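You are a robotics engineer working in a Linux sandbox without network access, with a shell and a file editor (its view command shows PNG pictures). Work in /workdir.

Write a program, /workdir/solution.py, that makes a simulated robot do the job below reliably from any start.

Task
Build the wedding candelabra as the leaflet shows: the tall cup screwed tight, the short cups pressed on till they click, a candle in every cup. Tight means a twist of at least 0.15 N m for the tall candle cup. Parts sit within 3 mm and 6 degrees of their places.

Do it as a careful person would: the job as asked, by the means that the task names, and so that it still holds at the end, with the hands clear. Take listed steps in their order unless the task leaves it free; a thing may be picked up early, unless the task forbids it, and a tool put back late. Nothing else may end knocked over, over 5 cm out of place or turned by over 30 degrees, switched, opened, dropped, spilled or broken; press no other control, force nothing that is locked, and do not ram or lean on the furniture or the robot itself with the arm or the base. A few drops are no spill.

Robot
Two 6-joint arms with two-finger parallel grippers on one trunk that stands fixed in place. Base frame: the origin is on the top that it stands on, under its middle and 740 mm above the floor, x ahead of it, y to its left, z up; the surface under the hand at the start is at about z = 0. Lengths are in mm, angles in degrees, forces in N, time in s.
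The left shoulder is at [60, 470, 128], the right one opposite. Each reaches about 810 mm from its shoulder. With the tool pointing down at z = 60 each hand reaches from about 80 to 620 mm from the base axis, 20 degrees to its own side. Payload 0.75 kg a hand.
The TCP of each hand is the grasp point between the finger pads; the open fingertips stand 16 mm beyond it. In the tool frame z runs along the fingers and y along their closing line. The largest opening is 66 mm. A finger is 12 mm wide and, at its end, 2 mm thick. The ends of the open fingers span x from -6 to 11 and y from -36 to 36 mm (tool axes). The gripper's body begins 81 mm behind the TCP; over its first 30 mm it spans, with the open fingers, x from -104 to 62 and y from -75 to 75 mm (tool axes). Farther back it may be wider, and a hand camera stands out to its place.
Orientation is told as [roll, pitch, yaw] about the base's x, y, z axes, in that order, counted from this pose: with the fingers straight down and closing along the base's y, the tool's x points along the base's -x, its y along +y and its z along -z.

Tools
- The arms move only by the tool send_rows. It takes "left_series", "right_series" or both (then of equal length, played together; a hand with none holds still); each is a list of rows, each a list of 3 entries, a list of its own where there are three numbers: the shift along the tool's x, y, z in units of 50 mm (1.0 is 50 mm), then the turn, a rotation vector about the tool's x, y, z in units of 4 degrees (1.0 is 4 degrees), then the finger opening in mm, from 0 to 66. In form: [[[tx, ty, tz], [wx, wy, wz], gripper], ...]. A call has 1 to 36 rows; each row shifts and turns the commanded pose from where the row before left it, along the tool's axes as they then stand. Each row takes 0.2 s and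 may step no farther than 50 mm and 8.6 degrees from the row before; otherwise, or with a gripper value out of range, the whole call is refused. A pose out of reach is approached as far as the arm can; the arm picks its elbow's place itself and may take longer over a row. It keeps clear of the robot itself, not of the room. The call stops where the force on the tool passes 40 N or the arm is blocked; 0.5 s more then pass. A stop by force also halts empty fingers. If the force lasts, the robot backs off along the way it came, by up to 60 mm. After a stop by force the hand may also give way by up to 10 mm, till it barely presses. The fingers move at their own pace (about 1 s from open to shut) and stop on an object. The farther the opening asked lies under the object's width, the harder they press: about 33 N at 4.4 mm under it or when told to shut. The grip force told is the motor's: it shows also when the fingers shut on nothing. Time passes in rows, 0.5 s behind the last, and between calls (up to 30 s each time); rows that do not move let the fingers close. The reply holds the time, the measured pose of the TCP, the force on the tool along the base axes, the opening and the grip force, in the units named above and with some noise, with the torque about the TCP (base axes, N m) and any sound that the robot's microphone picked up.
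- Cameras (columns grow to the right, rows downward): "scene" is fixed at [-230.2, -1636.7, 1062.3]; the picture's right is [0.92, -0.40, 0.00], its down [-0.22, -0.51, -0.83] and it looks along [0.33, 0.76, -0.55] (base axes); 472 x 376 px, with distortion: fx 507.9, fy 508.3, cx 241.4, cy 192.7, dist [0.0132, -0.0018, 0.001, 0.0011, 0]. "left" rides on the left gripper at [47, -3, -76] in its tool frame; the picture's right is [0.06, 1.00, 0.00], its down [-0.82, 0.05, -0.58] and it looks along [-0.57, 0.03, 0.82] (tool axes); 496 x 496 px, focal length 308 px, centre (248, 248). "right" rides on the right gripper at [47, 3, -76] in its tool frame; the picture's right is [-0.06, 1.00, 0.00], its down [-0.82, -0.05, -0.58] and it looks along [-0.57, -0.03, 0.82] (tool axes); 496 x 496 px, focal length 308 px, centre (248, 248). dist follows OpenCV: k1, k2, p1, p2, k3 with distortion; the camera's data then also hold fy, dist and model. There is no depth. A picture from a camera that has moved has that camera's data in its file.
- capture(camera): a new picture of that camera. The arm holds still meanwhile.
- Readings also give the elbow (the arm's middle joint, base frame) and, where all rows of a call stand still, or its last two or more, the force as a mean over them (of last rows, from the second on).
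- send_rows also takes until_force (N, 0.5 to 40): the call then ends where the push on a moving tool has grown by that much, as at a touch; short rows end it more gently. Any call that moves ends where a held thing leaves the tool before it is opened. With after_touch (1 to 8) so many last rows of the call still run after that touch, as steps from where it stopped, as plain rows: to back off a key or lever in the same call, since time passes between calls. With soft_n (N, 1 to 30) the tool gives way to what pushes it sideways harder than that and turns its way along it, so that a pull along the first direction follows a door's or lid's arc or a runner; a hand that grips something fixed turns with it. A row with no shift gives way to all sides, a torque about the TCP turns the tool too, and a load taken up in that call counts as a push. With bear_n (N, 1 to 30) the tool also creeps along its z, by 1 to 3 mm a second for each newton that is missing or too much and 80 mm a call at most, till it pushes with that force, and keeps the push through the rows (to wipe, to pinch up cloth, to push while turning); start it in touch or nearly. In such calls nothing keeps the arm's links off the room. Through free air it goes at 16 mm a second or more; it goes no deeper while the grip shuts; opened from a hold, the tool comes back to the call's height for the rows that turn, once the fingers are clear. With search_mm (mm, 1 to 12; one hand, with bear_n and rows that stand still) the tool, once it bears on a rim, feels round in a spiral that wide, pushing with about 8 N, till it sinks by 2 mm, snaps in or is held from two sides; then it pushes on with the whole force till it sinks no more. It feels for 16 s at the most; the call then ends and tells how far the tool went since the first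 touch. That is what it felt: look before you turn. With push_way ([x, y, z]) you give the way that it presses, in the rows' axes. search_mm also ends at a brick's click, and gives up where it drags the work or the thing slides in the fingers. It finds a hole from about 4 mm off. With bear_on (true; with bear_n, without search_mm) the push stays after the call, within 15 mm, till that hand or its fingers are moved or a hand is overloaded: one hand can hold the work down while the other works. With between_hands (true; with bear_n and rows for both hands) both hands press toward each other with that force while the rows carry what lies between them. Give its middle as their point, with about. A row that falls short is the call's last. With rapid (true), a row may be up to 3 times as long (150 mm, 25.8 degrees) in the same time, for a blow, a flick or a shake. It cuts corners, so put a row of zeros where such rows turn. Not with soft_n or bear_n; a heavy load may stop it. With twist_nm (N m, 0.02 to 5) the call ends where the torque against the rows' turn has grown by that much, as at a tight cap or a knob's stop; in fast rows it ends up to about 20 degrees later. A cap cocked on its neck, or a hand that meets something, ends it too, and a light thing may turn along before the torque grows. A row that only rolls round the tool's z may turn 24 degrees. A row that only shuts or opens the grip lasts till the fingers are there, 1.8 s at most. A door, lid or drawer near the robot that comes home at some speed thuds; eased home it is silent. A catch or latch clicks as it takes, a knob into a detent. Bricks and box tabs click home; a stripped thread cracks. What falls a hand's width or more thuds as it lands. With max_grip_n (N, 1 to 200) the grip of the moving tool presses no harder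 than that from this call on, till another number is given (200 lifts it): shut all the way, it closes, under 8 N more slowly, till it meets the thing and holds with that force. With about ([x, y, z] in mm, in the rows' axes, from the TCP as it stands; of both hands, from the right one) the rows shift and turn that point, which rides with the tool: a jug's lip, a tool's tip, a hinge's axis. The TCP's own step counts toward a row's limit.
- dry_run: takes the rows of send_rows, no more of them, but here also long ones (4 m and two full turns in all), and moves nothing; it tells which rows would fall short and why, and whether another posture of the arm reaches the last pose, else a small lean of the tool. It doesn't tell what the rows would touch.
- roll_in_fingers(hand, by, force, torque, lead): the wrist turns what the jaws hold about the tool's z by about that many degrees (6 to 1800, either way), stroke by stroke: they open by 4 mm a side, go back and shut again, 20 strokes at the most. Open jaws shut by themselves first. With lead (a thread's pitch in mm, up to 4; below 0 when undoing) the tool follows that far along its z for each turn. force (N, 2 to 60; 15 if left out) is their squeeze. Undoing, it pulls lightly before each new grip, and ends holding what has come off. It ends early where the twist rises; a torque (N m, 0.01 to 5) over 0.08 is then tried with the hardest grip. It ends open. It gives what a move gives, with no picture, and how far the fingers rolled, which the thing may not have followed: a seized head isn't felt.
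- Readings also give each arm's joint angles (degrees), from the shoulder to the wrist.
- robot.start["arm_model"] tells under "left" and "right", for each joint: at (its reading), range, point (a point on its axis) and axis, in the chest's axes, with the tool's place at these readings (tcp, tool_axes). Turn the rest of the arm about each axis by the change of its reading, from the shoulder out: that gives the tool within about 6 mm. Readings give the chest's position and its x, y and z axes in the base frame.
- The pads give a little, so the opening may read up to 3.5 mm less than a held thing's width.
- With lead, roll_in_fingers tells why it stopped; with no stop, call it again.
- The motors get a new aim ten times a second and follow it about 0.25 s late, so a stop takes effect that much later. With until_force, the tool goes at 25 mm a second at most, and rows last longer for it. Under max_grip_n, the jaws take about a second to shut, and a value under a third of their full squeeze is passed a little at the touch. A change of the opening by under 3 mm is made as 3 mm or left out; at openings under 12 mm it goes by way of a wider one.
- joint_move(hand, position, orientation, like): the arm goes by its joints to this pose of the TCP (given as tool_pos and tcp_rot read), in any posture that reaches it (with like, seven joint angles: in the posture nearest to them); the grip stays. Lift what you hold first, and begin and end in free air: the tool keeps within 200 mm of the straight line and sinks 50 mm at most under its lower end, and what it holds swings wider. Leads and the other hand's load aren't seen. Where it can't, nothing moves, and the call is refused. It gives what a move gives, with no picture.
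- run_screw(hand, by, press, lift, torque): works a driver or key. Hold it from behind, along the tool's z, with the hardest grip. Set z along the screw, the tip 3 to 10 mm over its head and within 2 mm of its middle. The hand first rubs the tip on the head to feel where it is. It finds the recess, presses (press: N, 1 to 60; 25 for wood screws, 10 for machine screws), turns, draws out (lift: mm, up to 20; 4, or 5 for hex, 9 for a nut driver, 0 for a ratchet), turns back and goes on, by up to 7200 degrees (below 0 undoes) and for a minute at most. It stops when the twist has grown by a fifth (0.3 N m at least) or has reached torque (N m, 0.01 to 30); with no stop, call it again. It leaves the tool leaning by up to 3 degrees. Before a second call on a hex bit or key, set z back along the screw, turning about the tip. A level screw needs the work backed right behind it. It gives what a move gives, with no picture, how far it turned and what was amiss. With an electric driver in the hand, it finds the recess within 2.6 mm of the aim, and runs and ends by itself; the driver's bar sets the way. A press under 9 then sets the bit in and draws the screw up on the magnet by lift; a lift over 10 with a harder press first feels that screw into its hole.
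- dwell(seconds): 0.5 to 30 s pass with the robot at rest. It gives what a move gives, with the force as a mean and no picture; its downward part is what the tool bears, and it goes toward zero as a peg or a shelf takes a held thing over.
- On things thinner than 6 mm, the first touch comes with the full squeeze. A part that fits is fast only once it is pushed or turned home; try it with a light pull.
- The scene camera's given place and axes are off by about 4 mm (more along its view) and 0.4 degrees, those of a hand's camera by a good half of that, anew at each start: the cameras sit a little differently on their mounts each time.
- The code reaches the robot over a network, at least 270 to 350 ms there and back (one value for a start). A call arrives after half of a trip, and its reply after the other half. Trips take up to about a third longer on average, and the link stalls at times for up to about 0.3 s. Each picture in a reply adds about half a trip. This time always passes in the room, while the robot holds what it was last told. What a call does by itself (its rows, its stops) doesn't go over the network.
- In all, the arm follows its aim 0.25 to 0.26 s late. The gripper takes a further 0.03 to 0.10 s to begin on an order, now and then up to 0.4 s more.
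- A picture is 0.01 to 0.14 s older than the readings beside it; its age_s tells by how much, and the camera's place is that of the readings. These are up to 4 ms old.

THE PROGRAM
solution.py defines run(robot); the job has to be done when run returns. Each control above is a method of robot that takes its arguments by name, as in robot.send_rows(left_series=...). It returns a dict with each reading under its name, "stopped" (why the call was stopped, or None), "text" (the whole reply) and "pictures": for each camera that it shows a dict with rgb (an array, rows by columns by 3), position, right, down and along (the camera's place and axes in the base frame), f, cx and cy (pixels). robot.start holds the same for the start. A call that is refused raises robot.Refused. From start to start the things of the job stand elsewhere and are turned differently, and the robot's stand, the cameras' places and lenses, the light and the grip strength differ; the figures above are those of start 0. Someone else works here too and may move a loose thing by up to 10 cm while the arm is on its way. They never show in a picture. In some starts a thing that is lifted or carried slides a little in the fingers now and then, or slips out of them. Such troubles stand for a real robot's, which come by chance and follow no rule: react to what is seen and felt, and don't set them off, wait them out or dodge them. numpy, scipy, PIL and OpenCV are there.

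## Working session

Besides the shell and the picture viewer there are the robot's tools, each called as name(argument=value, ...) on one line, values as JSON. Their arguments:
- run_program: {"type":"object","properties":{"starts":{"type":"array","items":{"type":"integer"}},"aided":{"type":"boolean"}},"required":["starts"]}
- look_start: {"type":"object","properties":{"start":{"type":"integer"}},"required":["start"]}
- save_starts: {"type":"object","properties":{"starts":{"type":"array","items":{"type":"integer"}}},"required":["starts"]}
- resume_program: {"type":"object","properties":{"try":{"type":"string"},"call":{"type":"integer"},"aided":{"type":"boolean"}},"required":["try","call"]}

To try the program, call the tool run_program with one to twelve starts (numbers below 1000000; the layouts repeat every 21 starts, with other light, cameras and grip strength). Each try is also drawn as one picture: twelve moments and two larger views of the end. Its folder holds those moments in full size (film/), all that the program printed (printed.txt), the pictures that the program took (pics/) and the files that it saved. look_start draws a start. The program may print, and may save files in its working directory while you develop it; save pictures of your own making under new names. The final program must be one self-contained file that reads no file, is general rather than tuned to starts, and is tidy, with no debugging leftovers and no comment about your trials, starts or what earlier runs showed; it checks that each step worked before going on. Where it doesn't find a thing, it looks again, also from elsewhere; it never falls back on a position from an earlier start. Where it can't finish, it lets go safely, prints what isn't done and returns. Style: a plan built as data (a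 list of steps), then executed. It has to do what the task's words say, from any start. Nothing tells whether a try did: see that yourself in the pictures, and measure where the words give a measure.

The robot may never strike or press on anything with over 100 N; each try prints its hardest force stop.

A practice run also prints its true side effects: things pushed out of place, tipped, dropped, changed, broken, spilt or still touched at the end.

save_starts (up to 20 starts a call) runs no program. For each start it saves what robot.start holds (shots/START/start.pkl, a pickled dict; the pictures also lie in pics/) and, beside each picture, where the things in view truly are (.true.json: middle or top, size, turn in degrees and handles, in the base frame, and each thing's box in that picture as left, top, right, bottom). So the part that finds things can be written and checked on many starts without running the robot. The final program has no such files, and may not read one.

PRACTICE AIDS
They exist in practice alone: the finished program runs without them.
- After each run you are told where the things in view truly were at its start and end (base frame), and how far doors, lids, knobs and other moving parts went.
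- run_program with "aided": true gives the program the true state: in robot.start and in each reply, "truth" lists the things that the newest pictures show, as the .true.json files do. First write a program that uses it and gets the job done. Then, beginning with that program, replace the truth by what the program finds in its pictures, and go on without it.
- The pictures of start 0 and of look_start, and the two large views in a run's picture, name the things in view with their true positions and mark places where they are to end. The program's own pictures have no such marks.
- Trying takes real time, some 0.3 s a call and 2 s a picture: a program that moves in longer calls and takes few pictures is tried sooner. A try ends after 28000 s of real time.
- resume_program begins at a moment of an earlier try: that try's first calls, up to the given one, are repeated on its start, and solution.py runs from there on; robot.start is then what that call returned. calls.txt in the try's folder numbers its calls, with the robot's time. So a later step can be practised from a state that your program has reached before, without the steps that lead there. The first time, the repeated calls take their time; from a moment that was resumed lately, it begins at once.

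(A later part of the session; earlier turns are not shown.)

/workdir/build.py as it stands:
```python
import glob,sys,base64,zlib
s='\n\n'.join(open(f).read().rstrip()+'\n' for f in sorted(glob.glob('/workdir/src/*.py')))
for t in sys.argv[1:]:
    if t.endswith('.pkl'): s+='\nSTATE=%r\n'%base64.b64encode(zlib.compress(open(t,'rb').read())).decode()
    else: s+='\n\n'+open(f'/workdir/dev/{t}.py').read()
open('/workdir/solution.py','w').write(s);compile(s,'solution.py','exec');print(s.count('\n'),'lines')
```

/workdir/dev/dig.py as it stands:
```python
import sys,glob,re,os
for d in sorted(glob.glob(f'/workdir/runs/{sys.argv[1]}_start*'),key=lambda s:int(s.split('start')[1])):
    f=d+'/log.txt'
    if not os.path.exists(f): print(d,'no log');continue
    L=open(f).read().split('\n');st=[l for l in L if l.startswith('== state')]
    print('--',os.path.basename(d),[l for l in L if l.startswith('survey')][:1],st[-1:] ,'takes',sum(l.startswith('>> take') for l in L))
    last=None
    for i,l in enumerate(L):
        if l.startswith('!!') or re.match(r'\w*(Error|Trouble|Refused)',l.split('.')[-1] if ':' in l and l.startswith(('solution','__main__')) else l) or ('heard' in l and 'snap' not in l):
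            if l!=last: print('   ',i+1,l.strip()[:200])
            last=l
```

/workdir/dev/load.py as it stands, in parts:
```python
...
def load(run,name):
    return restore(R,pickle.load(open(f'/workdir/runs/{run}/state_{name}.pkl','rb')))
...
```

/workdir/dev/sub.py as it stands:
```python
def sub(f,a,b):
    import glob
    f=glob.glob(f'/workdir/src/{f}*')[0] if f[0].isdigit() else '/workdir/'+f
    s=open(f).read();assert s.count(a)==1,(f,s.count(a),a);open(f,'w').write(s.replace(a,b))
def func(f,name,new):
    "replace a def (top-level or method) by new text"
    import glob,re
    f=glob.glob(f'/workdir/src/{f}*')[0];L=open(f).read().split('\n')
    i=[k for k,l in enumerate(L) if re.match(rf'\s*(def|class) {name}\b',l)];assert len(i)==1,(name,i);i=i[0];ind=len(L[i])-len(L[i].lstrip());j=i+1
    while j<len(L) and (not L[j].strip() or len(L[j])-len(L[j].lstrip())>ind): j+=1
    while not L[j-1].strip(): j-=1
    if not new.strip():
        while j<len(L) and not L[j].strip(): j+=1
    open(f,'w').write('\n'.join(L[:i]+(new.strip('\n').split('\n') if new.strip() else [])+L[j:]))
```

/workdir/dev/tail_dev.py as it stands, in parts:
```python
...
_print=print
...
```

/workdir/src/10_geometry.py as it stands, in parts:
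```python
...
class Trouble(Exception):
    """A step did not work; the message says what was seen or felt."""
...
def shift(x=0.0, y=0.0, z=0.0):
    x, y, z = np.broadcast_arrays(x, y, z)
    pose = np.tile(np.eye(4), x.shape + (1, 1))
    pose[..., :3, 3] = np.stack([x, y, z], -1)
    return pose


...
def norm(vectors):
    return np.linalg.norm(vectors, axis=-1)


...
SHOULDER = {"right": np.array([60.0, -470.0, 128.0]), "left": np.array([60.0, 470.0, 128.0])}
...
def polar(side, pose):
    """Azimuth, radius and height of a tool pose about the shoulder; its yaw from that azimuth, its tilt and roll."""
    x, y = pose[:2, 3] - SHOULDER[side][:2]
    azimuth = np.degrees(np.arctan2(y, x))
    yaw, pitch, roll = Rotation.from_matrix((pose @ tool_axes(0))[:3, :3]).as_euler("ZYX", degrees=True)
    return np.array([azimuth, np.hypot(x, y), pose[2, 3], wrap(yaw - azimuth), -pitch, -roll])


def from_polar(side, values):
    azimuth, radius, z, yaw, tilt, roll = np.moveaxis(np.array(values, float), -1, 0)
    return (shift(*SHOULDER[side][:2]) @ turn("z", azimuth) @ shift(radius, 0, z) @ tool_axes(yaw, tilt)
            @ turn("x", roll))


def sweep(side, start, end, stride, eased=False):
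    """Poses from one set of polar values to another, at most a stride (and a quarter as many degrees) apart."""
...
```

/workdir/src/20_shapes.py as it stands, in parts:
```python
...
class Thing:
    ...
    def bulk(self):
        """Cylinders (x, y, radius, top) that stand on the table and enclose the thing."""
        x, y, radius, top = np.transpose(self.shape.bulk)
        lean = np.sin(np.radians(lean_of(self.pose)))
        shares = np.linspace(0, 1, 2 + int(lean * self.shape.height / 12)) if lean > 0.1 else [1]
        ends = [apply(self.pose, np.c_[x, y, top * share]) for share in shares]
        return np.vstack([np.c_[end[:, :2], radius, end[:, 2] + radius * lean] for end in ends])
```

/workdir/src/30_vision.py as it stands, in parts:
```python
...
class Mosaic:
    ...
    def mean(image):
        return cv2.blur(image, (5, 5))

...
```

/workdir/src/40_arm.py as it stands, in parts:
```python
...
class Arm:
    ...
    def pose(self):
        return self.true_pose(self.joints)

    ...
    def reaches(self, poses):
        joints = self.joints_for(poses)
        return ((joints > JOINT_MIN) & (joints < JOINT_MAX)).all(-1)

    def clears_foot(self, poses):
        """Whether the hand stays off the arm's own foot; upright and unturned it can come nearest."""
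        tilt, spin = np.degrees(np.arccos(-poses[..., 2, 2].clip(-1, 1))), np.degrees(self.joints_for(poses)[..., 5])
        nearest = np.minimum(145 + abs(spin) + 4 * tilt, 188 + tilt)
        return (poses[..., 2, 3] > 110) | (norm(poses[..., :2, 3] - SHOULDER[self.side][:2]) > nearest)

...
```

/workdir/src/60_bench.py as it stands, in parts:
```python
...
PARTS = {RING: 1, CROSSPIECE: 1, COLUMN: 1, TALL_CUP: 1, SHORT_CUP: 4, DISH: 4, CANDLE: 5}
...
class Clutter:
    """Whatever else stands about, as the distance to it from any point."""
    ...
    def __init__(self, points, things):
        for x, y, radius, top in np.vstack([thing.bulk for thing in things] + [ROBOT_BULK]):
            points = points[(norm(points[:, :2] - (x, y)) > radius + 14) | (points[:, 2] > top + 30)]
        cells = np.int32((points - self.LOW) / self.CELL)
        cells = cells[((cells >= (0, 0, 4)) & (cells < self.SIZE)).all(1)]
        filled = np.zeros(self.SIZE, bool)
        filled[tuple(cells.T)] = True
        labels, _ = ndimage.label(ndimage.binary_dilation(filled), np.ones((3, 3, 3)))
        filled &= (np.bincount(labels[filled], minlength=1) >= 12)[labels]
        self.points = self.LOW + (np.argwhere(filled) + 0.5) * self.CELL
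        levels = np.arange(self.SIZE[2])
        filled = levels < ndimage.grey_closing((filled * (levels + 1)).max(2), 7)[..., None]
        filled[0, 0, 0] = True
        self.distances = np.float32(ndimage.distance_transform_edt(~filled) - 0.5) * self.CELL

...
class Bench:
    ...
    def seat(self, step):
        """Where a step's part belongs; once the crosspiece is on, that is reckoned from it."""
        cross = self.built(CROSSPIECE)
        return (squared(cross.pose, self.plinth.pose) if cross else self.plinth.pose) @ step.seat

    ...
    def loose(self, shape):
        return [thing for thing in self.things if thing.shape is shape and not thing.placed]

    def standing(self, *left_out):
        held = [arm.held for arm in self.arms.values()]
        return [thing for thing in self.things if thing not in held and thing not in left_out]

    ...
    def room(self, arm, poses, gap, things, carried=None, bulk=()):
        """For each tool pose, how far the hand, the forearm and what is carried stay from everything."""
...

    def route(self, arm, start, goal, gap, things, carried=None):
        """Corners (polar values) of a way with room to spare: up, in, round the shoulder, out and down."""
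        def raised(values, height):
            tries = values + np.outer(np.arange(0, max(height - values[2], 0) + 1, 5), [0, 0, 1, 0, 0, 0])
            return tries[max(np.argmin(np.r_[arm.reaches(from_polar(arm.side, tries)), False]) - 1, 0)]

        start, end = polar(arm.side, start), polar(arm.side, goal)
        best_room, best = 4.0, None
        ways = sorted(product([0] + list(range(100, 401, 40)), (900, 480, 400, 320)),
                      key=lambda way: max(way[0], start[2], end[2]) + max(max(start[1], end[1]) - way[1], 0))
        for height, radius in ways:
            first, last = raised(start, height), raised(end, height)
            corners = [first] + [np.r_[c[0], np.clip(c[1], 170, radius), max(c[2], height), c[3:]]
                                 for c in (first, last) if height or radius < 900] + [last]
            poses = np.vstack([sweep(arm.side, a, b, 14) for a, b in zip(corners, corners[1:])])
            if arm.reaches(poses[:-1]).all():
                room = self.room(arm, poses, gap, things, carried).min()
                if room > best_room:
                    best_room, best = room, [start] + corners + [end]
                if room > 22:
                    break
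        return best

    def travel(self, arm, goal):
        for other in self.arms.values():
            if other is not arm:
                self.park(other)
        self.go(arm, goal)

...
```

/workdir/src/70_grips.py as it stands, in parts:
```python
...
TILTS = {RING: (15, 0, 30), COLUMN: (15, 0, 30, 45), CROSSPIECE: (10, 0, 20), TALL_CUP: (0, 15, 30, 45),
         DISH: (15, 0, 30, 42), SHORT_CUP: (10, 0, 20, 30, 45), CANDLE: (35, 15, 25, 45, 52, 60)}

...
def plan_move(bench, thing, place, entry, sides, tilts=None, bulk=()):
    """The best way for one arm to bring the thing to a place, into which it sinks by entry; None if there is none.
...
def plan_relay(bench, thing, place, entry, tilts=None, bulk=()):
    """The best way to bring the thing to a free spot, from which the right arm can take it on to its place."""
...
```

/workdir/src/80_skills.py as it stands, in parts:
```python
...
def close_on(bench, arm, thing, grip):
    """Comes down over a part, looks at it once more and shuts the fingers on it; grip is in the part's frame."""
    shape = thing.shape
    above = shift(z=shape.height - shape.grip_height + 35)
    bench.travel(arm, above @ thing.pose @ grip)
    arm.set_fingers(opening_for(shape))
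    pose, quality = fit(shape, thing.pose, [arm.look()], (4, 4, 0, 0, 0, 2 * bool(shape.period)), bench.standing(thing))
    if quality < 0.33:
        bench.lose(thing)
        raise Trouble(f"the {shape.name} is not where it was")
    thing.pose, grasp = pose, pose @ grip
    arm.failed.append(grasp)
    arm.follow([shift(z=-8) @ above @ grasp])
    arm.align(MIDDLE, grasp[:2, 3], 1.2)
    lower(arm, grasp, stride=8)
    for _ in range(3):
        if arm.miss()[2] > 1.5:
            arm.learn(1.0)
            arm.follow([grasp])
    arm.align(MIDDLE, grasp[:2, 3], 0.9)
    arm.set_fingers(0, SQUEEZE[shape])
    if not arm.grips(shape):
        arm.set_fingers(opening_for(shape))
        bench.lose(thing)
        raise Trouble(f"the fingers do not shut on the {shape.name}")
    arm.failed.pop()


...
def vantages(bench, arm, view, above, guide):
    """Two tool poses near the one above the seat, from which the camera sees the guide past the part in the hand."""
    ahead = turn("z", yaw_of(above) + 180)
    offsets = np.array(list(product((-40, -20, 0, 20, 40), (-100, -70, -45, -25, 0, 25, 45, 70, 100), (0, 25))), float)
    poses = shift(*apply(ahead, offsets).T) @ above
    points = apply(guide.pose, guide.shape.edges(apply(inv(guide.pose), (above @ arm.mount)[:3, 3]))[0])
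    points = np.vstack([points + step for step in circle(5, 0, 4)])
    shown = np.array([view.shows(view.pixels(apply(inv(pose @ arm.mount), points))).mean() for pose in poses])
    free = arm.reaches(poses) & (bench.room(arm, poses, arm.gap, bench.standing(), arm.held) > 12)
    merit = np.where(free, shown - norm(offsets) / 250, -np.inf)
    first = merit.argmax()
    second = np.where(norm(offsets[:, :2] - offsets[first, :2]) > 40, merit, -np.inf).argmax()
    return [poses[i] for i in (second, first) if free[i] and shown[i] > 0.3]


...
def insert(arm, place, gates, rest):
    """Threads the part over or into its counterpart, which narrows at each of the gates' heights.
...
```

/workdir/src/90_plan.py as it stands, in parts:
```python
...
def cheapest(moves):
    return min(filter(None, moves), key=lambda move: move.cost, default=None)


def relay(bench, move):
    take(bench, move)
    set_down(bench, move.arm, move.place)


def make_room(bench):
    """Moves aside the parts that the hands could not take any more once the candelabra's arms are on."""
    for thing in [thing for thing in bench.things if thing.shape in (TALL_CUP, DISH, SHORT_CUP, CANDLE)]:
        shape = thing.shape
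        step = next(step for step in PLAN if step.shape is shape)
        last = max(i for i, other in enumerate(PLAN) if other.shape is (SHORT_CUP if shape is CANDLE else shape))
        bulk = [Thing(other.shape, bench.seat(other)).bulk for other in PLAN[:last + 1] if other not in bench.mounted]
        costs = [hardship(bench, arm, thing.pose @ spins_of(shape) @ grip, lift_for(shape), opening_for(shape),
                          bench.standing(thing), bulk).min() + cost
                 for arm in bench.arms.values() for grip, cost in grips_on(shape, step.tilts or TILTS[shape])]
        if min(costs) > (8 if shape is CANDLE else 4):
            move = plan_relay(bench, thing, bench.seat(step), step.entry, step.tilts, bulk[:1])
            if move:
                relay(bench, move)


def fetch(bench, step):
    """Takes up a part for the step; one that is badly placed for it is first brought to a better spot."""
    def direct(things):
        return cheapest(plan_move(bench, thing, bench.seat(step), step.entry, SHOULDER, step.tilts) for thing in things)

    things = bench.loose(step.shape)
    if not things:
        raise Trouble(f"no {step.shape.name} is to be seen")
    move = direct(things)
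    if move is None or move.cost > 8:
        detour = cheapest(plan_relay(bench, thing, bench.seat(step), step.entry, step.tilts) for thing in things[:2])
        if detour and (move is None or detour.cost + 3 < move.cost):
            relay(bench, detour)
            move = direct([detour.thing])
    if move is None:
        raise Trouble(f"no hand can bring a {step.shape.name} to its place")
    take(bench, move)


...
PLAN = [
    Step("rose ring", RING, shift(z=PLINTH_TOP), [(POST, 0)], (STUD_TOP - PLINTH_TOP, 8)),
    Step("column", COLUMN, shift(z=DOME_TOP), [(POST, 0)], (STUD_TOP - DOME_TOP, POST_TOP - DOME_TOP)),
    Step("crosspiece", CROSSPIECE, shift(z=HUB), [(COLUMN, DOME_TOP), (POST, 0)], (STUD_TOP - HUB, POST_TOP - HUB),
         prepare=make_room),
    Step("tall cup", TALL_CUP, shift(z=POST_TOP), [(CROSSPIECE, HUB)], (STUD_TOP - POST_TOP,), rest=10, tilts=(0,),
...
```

```bash
cd /workdir; python3 dev/dig.py 022; ls runs | tail -12; ls runs/022_start8 | grep -v fit | head -40
```

```text
-- 022_start2 ['survey [1, 1, 1, 1, 4, 4, 5] cpu 40 clock 190.5'] ['== state 16 at call 1246'] takes 21
    1241 !! middle candle: the right arm finds no clear way
-- 022_start4 ['survey [1, 1, 1, 1, 4, 4, 5] cpu 41 clock 187.2'] ['== state 2 at call 355'] takes 4
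    318 !! tall cup: no hand can bring a tall cup to its place
    451 !! Giving up: the tall cup cannot be put in its place. Not done: tall cup, far drip dish, left drip dish, right drip dish, near drip dish, far short cup, left short cup, right short cup, near short cu
-- 022_start5 ['survey [1, 1, 1, 1, 4, 4, 5] cpu 39 clock 176.3'] ['== state 14 at call 1139'] takes 27
    1369 !! right candle: the candle is not where it was
    1586 !! Giving up: the right candle cannot be put in its place. Not done: right candle, near candle.
-- 022_start6 ['survey [1, 1, 1, 1, 4, 4, 5] cpu 38 clock 177.9'] ['== state 16 at call 1182'] takes 20
-- 022_start7 ['survey [1, 1, 1, 1, 4, 4, 5] cpu 33 clock 152.2'] ['== state 16 at call 1145'] takes 21
    92 !! column: the column is not where it was
-- 022_start8 ['survey [1, 1, 1, 1, 4, 4, 5] cpu 41 clock 190.9'] ['== state 0 at call 181'] takes 1
    88 !! column: no hand can bring a column to its place
    161 !! Giving up: the column cannot be put in its place. Not done: column, crosspiece, tall cup, far drip dish, left drip dish, right drip dish, near drip dish, far short cup, left short cup, right short 
-- 022_start9 ['survey [1, 1, 1, 1, 4, 4, 5] cpu 38 clock 260.2'] ['== state 16 at call 1151'] takes 20
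-- 022_start10 ['survey [1, 1, 1, 1, 4, 4, 5] cpu 43 clock 187.9'] ['== state 14 at call 1127'] takes 20
    651 !! near drip dish: the right arm finds no clear way
    1248 !! middle candle: the tall cup is not seen where the candle belongs
    1394 !! right candle: the short cup is not seen where the candle belongs
    1414 !! right candle: there is no free spot for the candle
    1428 !! right candle: the short cup is not seen where the candle belongs
    1434 !! right candle: there is no free spot for the candle
    1448 !! right candle: the short cup is not seen where the candle belongs
    1454 !! right candle: there is no free spot for the candle
    1455 !! Giving up: the right candle cannot be put in its place. Not done: right candle, near candle.
019_start6
019_start7
020_start7
021_start7
022_start10
022_start2
022_start4
022_start5
022_start6
022_start7
022_start8
022_start9
calls.txt
film
film.png
log.txt
pics
printed.txt
raw.pkl
solution.py
state_0.pkl
state_survey.pkl
```

```bash
cd /workdir && sed -n 1228,1250p runs/022_start2/log.txt | cut -c1-220; echo; sed -n 640,660p runs/022_start10/log.txt | cut -c1-220; echo; sed -n 1230,1252p runs/022_start10/log.txt | cut -c1-220
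```

```text
#1045 l n1 at [368.7 -33.3 132.5] miss [ 1.4 -0.1 10.7] F [ 5.2 -0.1  8.1] S7.0 gap 17.9   
>> let_go candle at [368.0 -32.1 133.2] off [ 0.7 -1.2 -0.7]
#1046 l n1 at [369.5 -35.4 210.3] miss [-0.6  0.0 11.2] F [-0.2 -0.1  0.4] S0.3 gap 17.9   
#1047 l n1 at [369.9 -36.0 210.8] miss [ 0.1  0.0 11.7] F [2.6 0.4 0.8] S0.1 gap 30.0   
#1048 l n14 at [369.8 -35.7 282.4] miss [-0.3  0.1  2.5] F [-8.8 -0.3 -4.3] S-1.7 gap 30.0   
>> confirm 
#1049 look ('drip dish', [370.0, -33.0, 118.0], -84.0, 0) ('ner candle', [370.0, -33.0, 189.0], -123.0, 0) ('rose ring', [365.0, -117.0, 43.0], -93.0, 0)
   fit177 candle q0.75 d [ 0.1  0.2  0.5 -0.0  0.0 -0.0] at [368.2 -32.0 133.7] lean 0.0 yaw -63.8
== state 13 at call 1049
STEP 14 middle candle clock 1635.2
>> take candle right [473.7  47.6   8.0] [ 51.4 665.3  85.0  18.6  35.0   0.0] -> [ 49.5 468.0 218.7  -3.3  35.0   0.0] cost 1.5
#1050 l n36 at [361.5 517.4 299.1] miss [ 5.2 -5.6 19.1] F [ 4.7 -1.1  2.3] S0.2 gap 30.0   
#1051 l n5 at [354.8 521.3 279.7] miss [-0.7 -0.7 -0.3] F [ 5.0 -0.2  3.7] S0.5 gap 30.0   
!! middle candle: the right arm finds no clear way
>> back_off 
#1052 r n1 at [ 338.0 -575.2  286.0] miss [-2.4 -1.5  5.6] F [-3.0  0.4 -3.5] S-1.5 gap 29.6   
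#1053 l n1 at [355.4 520.3 280.3] miss [ 0.4 -1.1  0.6] F [-4.2 -0.9 -3.3] S-0.7 gap 30.0   
#1054 r n22 at [ 329.1 -202.7  276.2] miss [0.8 0.7 0.9] F [-3.7  0.1 -1.8] S-0.7 gap 29.6   
#1055 look ('drip dish', [358.0, -202.0, 118.0], 168.0, 0) ('candle cup', [358.0, -202.0, 136.0], -139.0, 0) ('ble plinth', [364.0, -118.0, 58.0], -94.0, 0)
#1056 r n9 at [ 278.9 -161.9  274.8] miss [-0.4  0.6 -0.6] F [-5.0 -0.3 -3.9] S-1.6 gap 29.6   
#1057 look ('candle cup', [279.0, -112.0, 136.0], 175.0, 0) ('drip dish', [278.0, -112.0, 118.0], -135.0, 0) ('drip dish', [358.0, -202.0, 118.0], 168.0, 0)
#1058 r n6 at [ 260.3 -235.2  257.2] miss [-0.4 -0.4 -0.3] F [ 3.1 -0.0  2.9] S1.0 gap 29.6   
#1059 look ('drip dish', [358.0, -202.0, 118.0], 168.0, 0) ('candle cup', [358.0, -202.0, 136.0], -139.0, 0) ('drip dish', [278.0, -112.0, 118.0], -135.0, 0)

#609 r n1 at [ 349.1 -223.0  110.8] miss [1.5 0.3 3.2] F [-2.3 -2.4 10.8] S10.3 gap 51.7   
>> let_go drip dish at [ 348.1 -224.2  111.3] off [ 1.0  1.2 -0.6]
#610 r n1 at [ 351.3 -220.8  128.7] miss [1.4 0.2 3.3] F [-3.4  0.7 -0.8] S-0.4 gap 51.3   
#611 r n1 at [ 351.7 -221.2  128.8] miss [ 1.4 -0.3  3.4] F [-0.8 -0.5 -0.9] S-1.1 gap 63.6   
#612 r n6 at [ 352.3 -222.0  155.3] miss [-0.1 -1.0 -3.3] F [ 0.2 -0.3 -3.9] S-3.6 gap 63.6   
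>> confirm 
#613 look ('drip dish', [353.0, -222.0, 118.0], 121.0, 0) ('ble plinth', [353.0, -138.0, 58.0], -90.0, 0) ('candle cup', [353.0, -138.0, 135.0], -14.0, 0)
   fit92 drip dish q0.80 d [ 1.0 -0.2  0.1  0.0  0.0  0.0] at [ 348.8 -223.6  111.5] lean 0.0 yaw 49.6
== state 6 at call 613
STEP 7 near drip dish clock 988.3
>> take drip dish right [125.5 181.8   0.0] [ 84.2 658.1  19.8  -4.2  30.0  -0.0] -> [ 58.3 391.8 130.8 -18.7  30.0  -0.0] cost 0.8
!! near drip dish: the right arm finds no clear way
>> back_off 
#614 r n15 at [ 354.6 -222.2  227.4] miss [ 1.7 -1.6 -2.6] F [-0.3  0.1 -3.1] S-2.7 gap 63.6   
#615 l n1 at [355.2 522.7 274.2] miss [ 0.4  0.7 -4.3] F [ 3.1 -0.3  2.5] S0.8 gap 66.0   
#616 r n5 at [ 316.4 -226.5  273.8] miss [ 1.7 -1.1 -1.5] F [ 1.8  0.2 -2.8] S-3.3 gap 63.6   
#617 look ('drip dish', [353.0, -222.0, 118.0], 121.0, 0) ('ble plinth', [353.0, -138.0, 58.0], -90.0, 0) ('candle cup', [353.0, -138.0, 135.0], -14.0, 0)
#618 r n9 at [ 264.6 -184.2  274.7] miss [-0.5  0.9 -0.6] F [-3.5 -0.5 -3.5] S-1.7 gap 63.6   
#619 look ('candle cup', [202.0, -180.0, 20.0], 109.0, 0) ('drip dish', [353.0, -222.0, 118.0], 121.0, 0) ('bra column', [352.0, -137.0, 62.0], -16.0, 0)
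#620 r n6 at [ 246.3 -256.7  258.0] miss [ 0.7 -0.6  0.5] F [4.4 0.9 3.1] S0.7 gap 63.6   
#621 look ('candle cup', [202.0, -180.0, 20.0], 109.0, 0) ('drip dish', [353.0, -222.0, 118.0], 121.0, 0) ('candle cup', [129.0, -269.0, 20.0], 132.0, 0)

#1040 r n1 at [472.3  92.8 105.3] miss [-0.7 -0.8  4.3] F [ 1.7 -0.3  1.4] S1.3 gap 32.6   
#1041 r n1 at [472.9  92.7  95.2] miss [-0.3 -1.2  1.8] F [ 1.2 -0.3  3.1] S3.0 gap 32.6   
#1042 r n1 at [474.0  93.4  86.7] miss [ 0.9 -1.6  1.0] F [2.7 0.1 2.3] S2.3 gap 32.6   
#1043 r n1 at [470.4  94.8  84.7] miss [-0.4  2.0 -1.0] F [-3.0 -1.0 -0.6] S-0.8 gap 32.6   
#1044 r n1 at [473.2  92.5  84.6] miss [-0.3 -1.6 -1.1] F [-1.0 -0.5 -0.2] S-0.3 gap 32.6   
#1045 r n1 at [471.8  93.7  84.1] miss [-0.3  0.2 -1.6] F [-3.4  0.2 -0.3] S-0.4 gap 32.6   
#1046 r n1 at [470.6  95.1  85.3] miss [-0.1  2.1 -0.4] F [-1.8  0.2 -0.4] S-0.3 gap 18.0  {'max_grip_n': 20} 
#1047 r n13 at [470.0  90.9  41.8] miss [ -0.8   0.2 -16.6] F [ 1.3 -0.1 -3.3] S-3.2 gap 18.0   
>> sight_seat 
#1048 look ('ner candle', [475.0, 95.0, 98.0], -85.0, 1) ('ner candle', [470.0, 145.0, 63.0], -84.0, 0) ('ner candle', [465.0, 194.0, 63.0], -84.0, 0)
   fit182 candle q0.75 d [-1.0 -0.5  0.7  0.3 -0.0 -1.1] at [472.4  91.5  42.9] lean 1.4 yaw 69.6
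   fit183 candle q0.82 d [ 0.8 -0.3  1.3  0.9 -1.4 -1.2] at [473.2  92.5  41.1] lean 0.9 yaw 69.2
#1049 r n36 at [ 347.1 -137.9  192.3] miss [0.0 2.2 4.6] F [-0.1  0.4  1.8] S1.6 gap 18.0   
#1050 r n2 at [ 348.2 -137.8  185.7] miss [ 0.9  1.4 -2.0] F [0.4 1.2 2.6] S2.2 gap 18.0   
#1051 look ('bra column', [351.0, -138.0, 62.0], -16.0, 0) ('ner candle', [352.0, -136.0, 240.0], -107.0, 1) ('ble plinth', [352.0, -139.0, 58.0], -91.0, 0)
   fit184 candle q0.90 d [ 0.7  0.3 -0.0 -0.0 -0.1  0.1] at [ 347.4 -138.1  184.8] lean 0.4 yaw 50.1
   fit185 candle q0.91 d [ 2.1  0.3 -0.5  0.0 -1.9  0.0] at [ 348.2 -137.1  184.0] lean 1.6 yaw 50.1
   fit186 tall cup q0.00 d [ 0.0 -0.0  0.0  0.0  0.0 -0.0] at [ 348.7 -139.4  104.0] lean 0.0 yaw -0.4
!! middle candle: the tall cup is not seen where the candle belongs
>> back_off 
#1052 r n1 at [ 347.4 -138.0  184.3] miss [ 0.5  1.4 -2.8] F [-0.1  1.4  2.4] S2.2 gap 18.0   
#1053 r n1 at [ 348.6 -139.0  181.4] miss [ 0.0 -1.5 -3.0] F [-4.8  0.5 -3.5] S-1.8 gap 18.0   
#1054 l n1 at [355.2 523.2 272.4] miss [ 0.1  0.5 -1.8] F [1.3 0.6 3.5] S2.4 gap 66.0   
```

```bash
cd /workdir && cat > /tmp/t1.py <<'E'
import sys;sys.path.insert(0,'/workdir/dev')
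from load import *
from load import _print
import load as L
def dbg(b,arm,start,goal,gap):
    things=b.standing()
    def raised(values, height):
        tries = values + np.outer(np.arange(0, max(height - values[2], 0) + 1, 5), [0, 0, 1, 0, 0, 0])
        return tries[max(np.argmin(np.r_[arm.reaches(from_polar(arm.side, tries)), False]) - 1, 0)]
    _print('start',polar(arm.side,start),'goal',polar(arm.side,goal),arm.reaches(goal),b.room(arm,np.array([start,goal]),gap,things))
    start,end=polar(arm.side,start),polar(arm.side,goal)
    for height,radius in product([0,180,260,340],(900,480,400,320)):
        first, last = raised(start, height), raised(end, height)
        corners = [first] + [np.r_[c[0], np.clip(c[1], 170, radius), max(c[2], height), c[3:]] for c in (first, last) if height or radius < 900] + [last]
        legs=[sweep(arm.side, a, c, 14) for a, c in zip(corners, corners[1:])]
        _print(height,radius,[(bool(arm.reaches(p).all()),round(b.room(arm,p,gap,things).min())) for p in legs])
for run,st,i in (('022_start10','6',7),('022_start2','13',14)):
    b=load(run,st);step=PLAN[i]
    m=cheapest(plan_move(b,t,b.seat(step),step.entry,SHOULDER,step.tilts) for t in b.loose(step.shape))
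    sh=step.shape;goal=shift(z=sh.height-sh.grip_height+35)@m.thing.pose@m.spin@m.grip
    dbg(b,m.arm,m.arm.goal,goal,max(m.arm.opening,30))
E
python3 /tmp/t1.py
```

```text
start [ 40.5 383.4 158.6   9.1  14.9  -0.5] goal [ 84.2 658.1  49.6  -4.2  30.0  -0.0] True [17.4 19.4]
0 900 [(True, -11)]
0 480 [(True, 17), (True, -15), (True, -15)]
0 400 [(True, 17), (True, -11), (True, -15)]
0 320 [(True, 18), (False, 19), (False, -15)]
180 900 [(True, 38), (False, 4), (False, 21)]
180 480 [(True, 38), (True, -15), (True, -15)]
180 400 [(True, 38), (True, 22), (True, -15)]
180 320 [(True, 37), (True, 45), (True, -15)]
260 900 [(True, 89), (False, 21), (False, 21)]
260 480 [(True, 89), (True, -15), (True, -15)]
260 400 [(True, 89), (True, 31), (True, -15)]
260 320 [(True, 94), (True, 79), (True, -15)]
340 900 [(True, 164), (False, 21), (False, 21)]
340 480 [(True, 164), (True, -15), (True, -15)]
340 400 [(True, 164), (True, 31), (True, -15)]
340 320 [(True, 166), (True, 79), (True, -15)]
start [-20.0 300.0 280.0   0.0   0.0   0.0] goal [ 51.4 665.3 154.0  18.6  35.0   0.0] True [252.1  16.8]
0 900 [(True, -16)]
0 480 [(True, 252), (True, -9), (True, -15)]
0 400 [(True, 252), (True, -4), (True, -15)]
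0 320 [(True, 252), (True, 49), (True, -15)]
180 900 [(True, 252), (False, -16), (True, 17)]
180 480 [(True, 252), (True, 0), (True, -15)]
180 400 [(True, 252), (True, 12), (True, -15)]
180 320 [(True, 252), (True, 53), (True, -15)]
260 900 [(True, 252), (False, 43), (False, 17)]
260 480 [(True, 252), (True, 33), (True, -9)]
260 400 [(True, 252), (True, 86), (True, -11)]
260 320 [(True, 252), (True, 103), (True, -12)]
340 900 [(True, 282), (False, 102), (False, 17)]
340 480 [(True, 282), (True, 89), (True, 1)]
340 400 [(True, 282), (True, 134), (True, -4)]
340 320 [(True, 282), (True, 174), (True, -9)]
```

```bash
cd /workdir && cat > /tmp/t2.py <<'E'
import sys;sys.path.insert(0,'/workdir/dev')
from load import *
from load import _print
for st in (2,4,5,6,7,8,9,10):
    b=load(f'022_start{st}','survey');P=b.clutter.points
    c=np.int32((P-Clutter.LOW)/5);F=np.zeros(Clutter.SIZE,bool);F[tuple(c.T)]=1
    lab,n=ndimage.label(ndimage.binary_dilation(F),np.ones((3,3,3)));l=lab[tuple(c.T)]
    _print('start',st,len(P))
    for k in range(1,n+1):
        Q=P[l==k]
        if not len(Q): continue
        d=[(np.min(norm(Q[:,None,:2]-t.bulk[:,:2])-t.bulk[:,2]),np.median(np.min(norm(Q[:,None,:2]-t.bulk[:,:2])-t.bulk[:,2],1)),t.shape.name) for t in b.things]
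        dm=min(d)
        if dm[0]<70: _print('  ',len(Q),Q.mean(0),'ptp',np.ptp(Q,axis=0),'top',Q[:,2].max(),'near %.0f med %.0f %s'%dm)
E
python3 /tmp/t2.py
```

```text
start 2 6834
   691 [448.6 305.2  60.0] ptp [150.0  85.0 100.0] top 122.5 near 32 med 88 candle rack
   4579 [ 594.9 -112.8  115.2] ptp [145.0 455.0 210.0] top 232.5 near 15 med 195 rose ring
   40 [ 559.4 -344.5   45.0] ptp [55.0 50.0 40.0] top 62.5 near 13 med 56 rose ring
start 4 6453
   339 [349.8 308.1  50.0] ptp [150.0  65.0  70.0] top 92.5 near 53 med 103 candle rack
   491 [474.8 323.2  60.5] ptp [ 65.0 160.0 105.0] top 127.5 near 46 med 100 candle rack
   3840 [ 592.3 -103.3  115.5] ptp [150.0 445.0 215.0] top 237.5 near 15 med 214 rose ring
   41 [ 546.4 -115.7   34.6] ptp [30.0 30.0 30.0] top 52.5 near 54 med 72 short cup
start 5 7234
   359 [391.1 332.7  55.9] ptp [ 85.0 155.0 105.0] top 127.5 near 21 med 74 candle rack
   478 [481.9 310.0  70.3] ptp [ 70.0 140.0 100.0] top 122.5 near 46 med 89 candle rack
   4765 [ 595.6 -111.6  117.6] ptp [145.0 445.0 215.0] top 237.5 near 14 med 197 rose ring
start 6 8450
   163 [225.3 207.8  62.3] ptp [ 65.0  70.0 100.0] top 122.5 near 31 med 64 drip dish
   13 [ 307.1 -348.3   23.3] ptp [30.0 35.0  5.0] top 27.5 near 17 med 23 crosspiece
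   1966 [511.7 305.5  67.8] ptp [265.0 380.0 175.0] top 197.5 near 41 med 232 candle rack
   3594 [ 600.5 -187.6  111.2] ptp [165.0 405.0 210.0] top 232.5 near 30 med 141 short cup
   234 [ 578.7 -440.1   79.6] ptp [100.0  60.0 155.0] top 177.5 near 13 med 50 rose ring
   13 [ 579.0 -461.0   24.8] ptp [25.0 15.0  5.0] top 27.5 near 52 med 61 rose ring
start 7 10244
   285 [234.3  99.4  52.3] ptp [65.0 70.0 95.0] top 117.5 near 66 med 102 drip dish
   282 [316.1 100.1  63.4] ptp [ 65.0  90.0 105.0] top 127.5 near 54 med 110 drip dish
   620 [402.6 147.5  64.2] ptp [ 70.0 180.0 100.0] top 122.5 near 17 med 127 candle rack
   352 [487.5  97.8  68.2] ptp [ 90.0  85.0 110.0] top 132.5 near 13 med 73 candle rack
   3476 [ 597.5 -296.7  109.5] ptp [165.0 390.0 225.0] top 247.5 near 28 med 212 rose ring
   153 [ 592.0 -545.7  100.4] ptp [110.0  50.0 180.0] top 202.5 near 15 med 57 rose ring
start 8 8753
   159 [238.0 202.3  63.0] ptp [ 70.0  60.0 105.0] top 127.5 near 44 med 67 short cup
   212 [324.1 196.2  57.8] ptp [ 65.0  85.0 105.0] top 127.5 near 29 med 61 short cup
   915 [456.1 218.9  66.0] ptp [150.0 150.0 105.0] top 127.5 near 59 med 130 drip dish
   19 [ 460.9 -564.3   63.6] ptp [30.0 25.0 15.0] top 72.5 near 13 med 22 tall cup
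   13 [ 489.0 -507.9   31.7] ptp [40.0 25.0 10.0] top 37.5 near 13 med 17 column
   4673 [ 602.1 -210.6  116.4] ptp [160.0 460.0 220.0] top 242.5 near 12 med 208 rose ring
start 9 9909
   12 [ 262.9 -229.2   26.2] ptp [25.0 25.0  5.0] top 27.5 near 14 med 25 short cup
   488 [349.8 107.0  53.3] ptp [145.0  90.0 100.0] top 122.5 near 13 med 76 candle rack
   238 [491.1 105.1  69.0] ptp [ 60.0  55.0 100.0] top 127.5 near 42 med 76 candle rack
   3173 [ 598.9 -263.1  106.4] ptp [175.0 410.0 225.0] top 247.5 near 20 med 234 rose ring
   205 [ 578.1 -524.3   72.7] ptp [ 95.0  65.0 150.0] top 172.5 near 14 med 49 rose ring
start 10 6236
   227 [395.9 297.6  56.2] ptp [ 60.0  75.0 100.0] top 122.5 near 70 med 95 candle rack
   345 [478.2 303.7  62.8] ptp [ 70.0 100.0 100.0] top 122.5 near 47 med 82 candle rack
   58 [ 537.8 -336.0   30.1] ptp [35.0 45.0 20.0] top 42.5 near 26 med 41 rose ring
   4420 [ 593.2 -120.6  116.7] ptp [135.0 440.0 220.0] top 242.5 near 16 med 137 candle rack
   49 [ 545.1 -128.8   32.6] ptp [40.0 20.0 20.0] top 42.5 near 45 med 65 short cup
```

```bash
cd /workdir && cat > /tmp/e1.py <<'E'
import sys;sys.path.insert(0,'/workdir/dev')
from sub import *
sub('70','CANDLE: (35, 15, 25, 45, 52, 60)','CANDLE: (30, 15, 22, 38, 45)')
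sub('80','product((-40, -20, 0, 20, 40), (-100','product((-90, -65, -40, -20, 0, 20, 40), (-100')
sub('40','nearest = np.minimum(145 + abs(spin) + 4 * tilt, 188 + tilt)','nearest = np.minimum(132 + 0.9 * abs(spin) + 4 * tilt, 188 + tilt) + 10 * (poses[..., 2, 3] < 40)')
sub('60','minlength=1) >= 12)','minlength=1) >= 35)')
func('60','route','''
    def route(self, arm, start, goal, gap, things, carried=None):
        """Corners (polar values) of a way with room to spare: up, in, round the shoulder, out and down."""
        def way_up(values, height, radius):
            """Straight up as far as the arm reaches, along the edge of its reach to the height, in to the radius."""
            upward = np.linspace(values, np.r_[values[:2], max(values[2], height), values[3:]], 40)
            inward = np.linspace(upward[-1], np.r_[values[0], 300, upward[-1, 2:]], 40)
            up = upward[max(np.argmin(np.r_[arm.reaches(from_polar(arm.side, upward)), False]) - 1, 0)]
            top = inward[arm.reaches(from_polar(arm.side, inward)).argmax()]
            return [up, top, np.r_[top[0], np.clip(top[1], 170, radius), top[2:]]]

        start, end = polar(arm.side, start), polar(arm.side, goal)
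        best_room, best = 4.0, None
        ways = sorted(product([0] + list(range(100, 401, 40)), (900, 480, 400, 320)),
                      key=lambda way: max(way[0], start[2], end[2]) + max(max(start[1], end[1]) - way[1], 0))
        for way in ways:
            corners = way_up(start, *way) + way_up(end, *way)[::-1]
            poses = np.vstack([sweep(arm.side, a, b, 14) for a, b in zip(corners, corners[1:])])
            if (arm.reaches(poses) | (norm(poses[:, :3, 3] - goal[:3, 3]) < 1)).all():
                room = self.room(arm, poses, gap, things, carried).min()
                if room > best_room:
                    best_room, best = room, [start] + corners + [end]
                if room > 22:
                    break
        return best
''')
sub('80','''    above = shift(z=shape.height - shape.grip_height + 35)
    bench.travel(arm, above @ thing.pose @ grip)
''','''    above = shift(z=shape.height - shape.grip_height + 35)
    arm.failed.append(thing.pose @ grip)
    bench.travel(arm, above @ thing.pose @ grip)
''')
sub('80','''    arm.failed.append(grasp)
''','')
E
python3 /tmp/e1.py; cat > /tmp/t1.py <<'E'
import sys,time;sys.path.insert(0,'/workdir/dev')
from load import *
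from load import _print
for run,st,i in (('022_start10','6',7),('022_start2','13',14),('022_start8','0',1),('022_start4','2',3),('022_start5','14',15),('022_start10','14',15)):
    b=load(run,st);step=PLAN[i];t0=time.time()
    m=cheapest(plan_move(b,t,b.seat(step),step.entry,SHOULDER,step.tilts) for t in b.loose(step.shape))
    if not m:
        m=cheapest(plan_relay(b,t,b.seat(step),step.entry,step.tilts) for t in b.loose(step.shape));_print('relay')
    if not m: _print(run,'none');continue
    sh=step.shape;goal=shift(z=sh.height-sh.grip_height+35)@m.thing.pose@m.spin@m.grip
    _print(run,m.arm.side,m.cost,polar(m.arm.side,goal),polar(m.arm.side,m.place@m.grip),time.time()-t0)
    _print(np.array(b.route(m.arm,m.arm.goal,goal,60,b.standing())))
E
python3 /tmp/t1.py
```

```text
022_start10 right 0.7548753010149218 [ 84.2 658.1  49.6  -4.2  30.0  -0.0] [ 58.3 391.8 130.8 -18.7  30.0  -0.0] 0.3189888000488281
[[ 40.5 383.4 158.6   9.1  14.9  -0.5]
 [ 40.5 383.4 220.0   9.1  14.9  -0.5]
 [ 40.5 383.4 220.0   9.1  14.9  -0.5]
 [ 40.5 383.4 220.0   9.1  14.9  -0.5]
 [ 84.2 630.5 220.0  -4.2  30.0  -0.0]
 [ 84.2 630.5 220.0  -4.2  30.0  -0.0]
 [ 84.2 658.1 163.2  -4.2  30.0  -0.0]
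 [ 84.2 658.1  49.6  -4.2  30.0  -0.0]]
022_start2 right 3.15940005134726 [ 51.4 665.2 154.2  18.6  38.0   0.0] [ 49.5 467.9 218.9  -3.3  38.0  -0.0] 0.4425644874572754
[[-20.0 300.0 280.0   0.0   0.0   0.0]
 [-20.0 300.0 300.0   0.0   0.0   0.0]
 [-20.0 300.0 300.0   0.0   0.0   0.0]
 [-20.0 300.0 300.0   0.0   0.0   0.0]
 [ 51.4 609.0 300.0  18.6  38.0   0.0]
 [ 51.4 609.0 300.0  18.6  38.0   0.0]
 [ 51.4 665.2 199.0  18.6  38.0   0.0]
 [ 51.4 665.2 154.2  18.6  38.0   0.0]]
022_start8 right 4.286400145089295 [ -8.1 448.9  91.7  38.1  15.0  -0.0] [ 42.7 377.8  70.9 -23.6  15.0  -0.0] 0.08791017532348633
[[ 50.0 382.5 101.7  -6.8  13.7  -1.6]
 [ 50.0 382.5 180.0  -6.8  13.7  -1.6]
 [ 50.0 382.5 180.0  -6.8  13.7  -1.6]
 [ 50.0 382.5 180.0  -6.8  13.7  -1.6]
 [ -8.1 448.9 180.0  38.1  15.0  -0.0]
 [ -8.1 448.9 180.0  38.1  15.0  -0.0]
 [ -8.1 448.9 180.0  38.1  15.0  -0.0]
 [ -8.1 448.9  91.7  38.1  15.0  -0.0]]
022_start4 right 1.5994445487658286 [-28.6 144.5  94.7  -1.4  -0.0   0.0] [ 49.5 453.6 157.0   0.7   0.0  -0.0] 0.08825445175170898
[[ 49.5 458.0 164.3  -4.1  11.3   0.5]
 [ 49.5 458.0 180.0  -4.1  11.3   0.5]
 [ 49.5 458.0 180.0  -4.1  11.3   0.5]
 [ 49.5 458.0 180.0  -4.1  11.3   0.5]
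 [-28.6 170.0 180.0  -1.4  -0.0   0.0]
 [-28.6 144.5 180.0  -1.4  -0.0   0.0]
 [-28.6 144.5 180.0  -1.4  -0.0   0.0]
 [-28.6 144.5  94.7  -1.4  -0.0   0.0]]
relay
022_start5 left 1.049390302170214 [-36.0 430.7 153.8  -4.0  30.0  -0.0] [-80.1 512.7  76.8   0.1  30.0  -0.0] 6.297264099121094
[[ 10.0 300.0 280.0   0.0   0.0  -0.0]
 [ 10.0 300.0 280.0   0.0   0.0  -0.0]
 [ 10.0 300.0 280.0   0.0   0.0  -0.0]
 [ 10.0 300.0 280.0   0.0   0.0  -0.0]
 [-36.0 430.7 153.8  -4.0  30.0  -0.0]
 [-36.0 430.7 153.8  -4.0  30.0  -0.0]
 [-36.0 430.7 153.8  -4.0  30.0  -0.0]
 [-36.0 430.7 153.8  -4.0  30.0  -0.0]]
relay
022_start10 left 1.0746364214806958 [-34.7 491.6 153.7   4.7  30.0   0.0] [-70.6 484.4  76.8   0.6  30.0  -0.0] 5.646743297576904
[[ 10.2 300.0 272.4  -0.1  -1.0  -0.1]
 [ 10.2 300.0 272.4  -0.1  -1.0  -0.1]
 [ 10.2 300.0 272.4  -0.1  -1.0  -0.1]
 [ 10.2 300.0 272.4  -0.1  -1.0  -0.1]
 [-34.7 491.6 153.7   4.7  30.0   0.0]
 [-34.7 491.6 153.7   4.7  30.0   0.0]
 [-34.7 491.6 153.7   4.7  30.0   0.0]
 [-34.7 491.6 153.7   4.7  30.0   0.0]]
```

```bash
cd /workdir && cat > /tmp/e2.py <<'E'
import sys;sys.path.insert(0,'/workdir/dev')
from sub import *
sub('90','''def relay(bench, move):''','''def first_step_with(shape):
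    return next(step for step in PLAN if step.shape is shape)


def relay(bench, move):''')
sub('90','''        shape = thing.shape
        step = next(step for step in PLAN if step.shape is shape)
''','''        shape, step = thing.shape, first_step_with(thing.shape)
''')
sub('90','''def fetch(bench, step):''','''def clear_round(bench, thing):
    """Moves away a close neighbour of a part that no hand can get at."""
    neighbours = [other for shape in PARTS for other in bench.loose(shape) if 0 < norm(other.xy - thing.xy) < 150]
    for other in sorted(neighbours, key=lambda other: norm(other.xy - thing.xy)):
        step = first_step_with(other.shape)
        move = plan_relay(bench, other, bench.seat(step), step.entry, step.tilts, [(*thing.xy, 110, 0)])
        if move:
            return relay(bench, move)


def fetch(bench, step):''')
sub('90','''    if move is None:
        raise Trouble(f"no hand''','''    if move is None:
        clear_round(bench, things[0])
        raise Trouble(f"no hand''')
E
python3 /tmp/e2.py; python3 build.py tail_dev tail_all
```

```text
1831 lines
```

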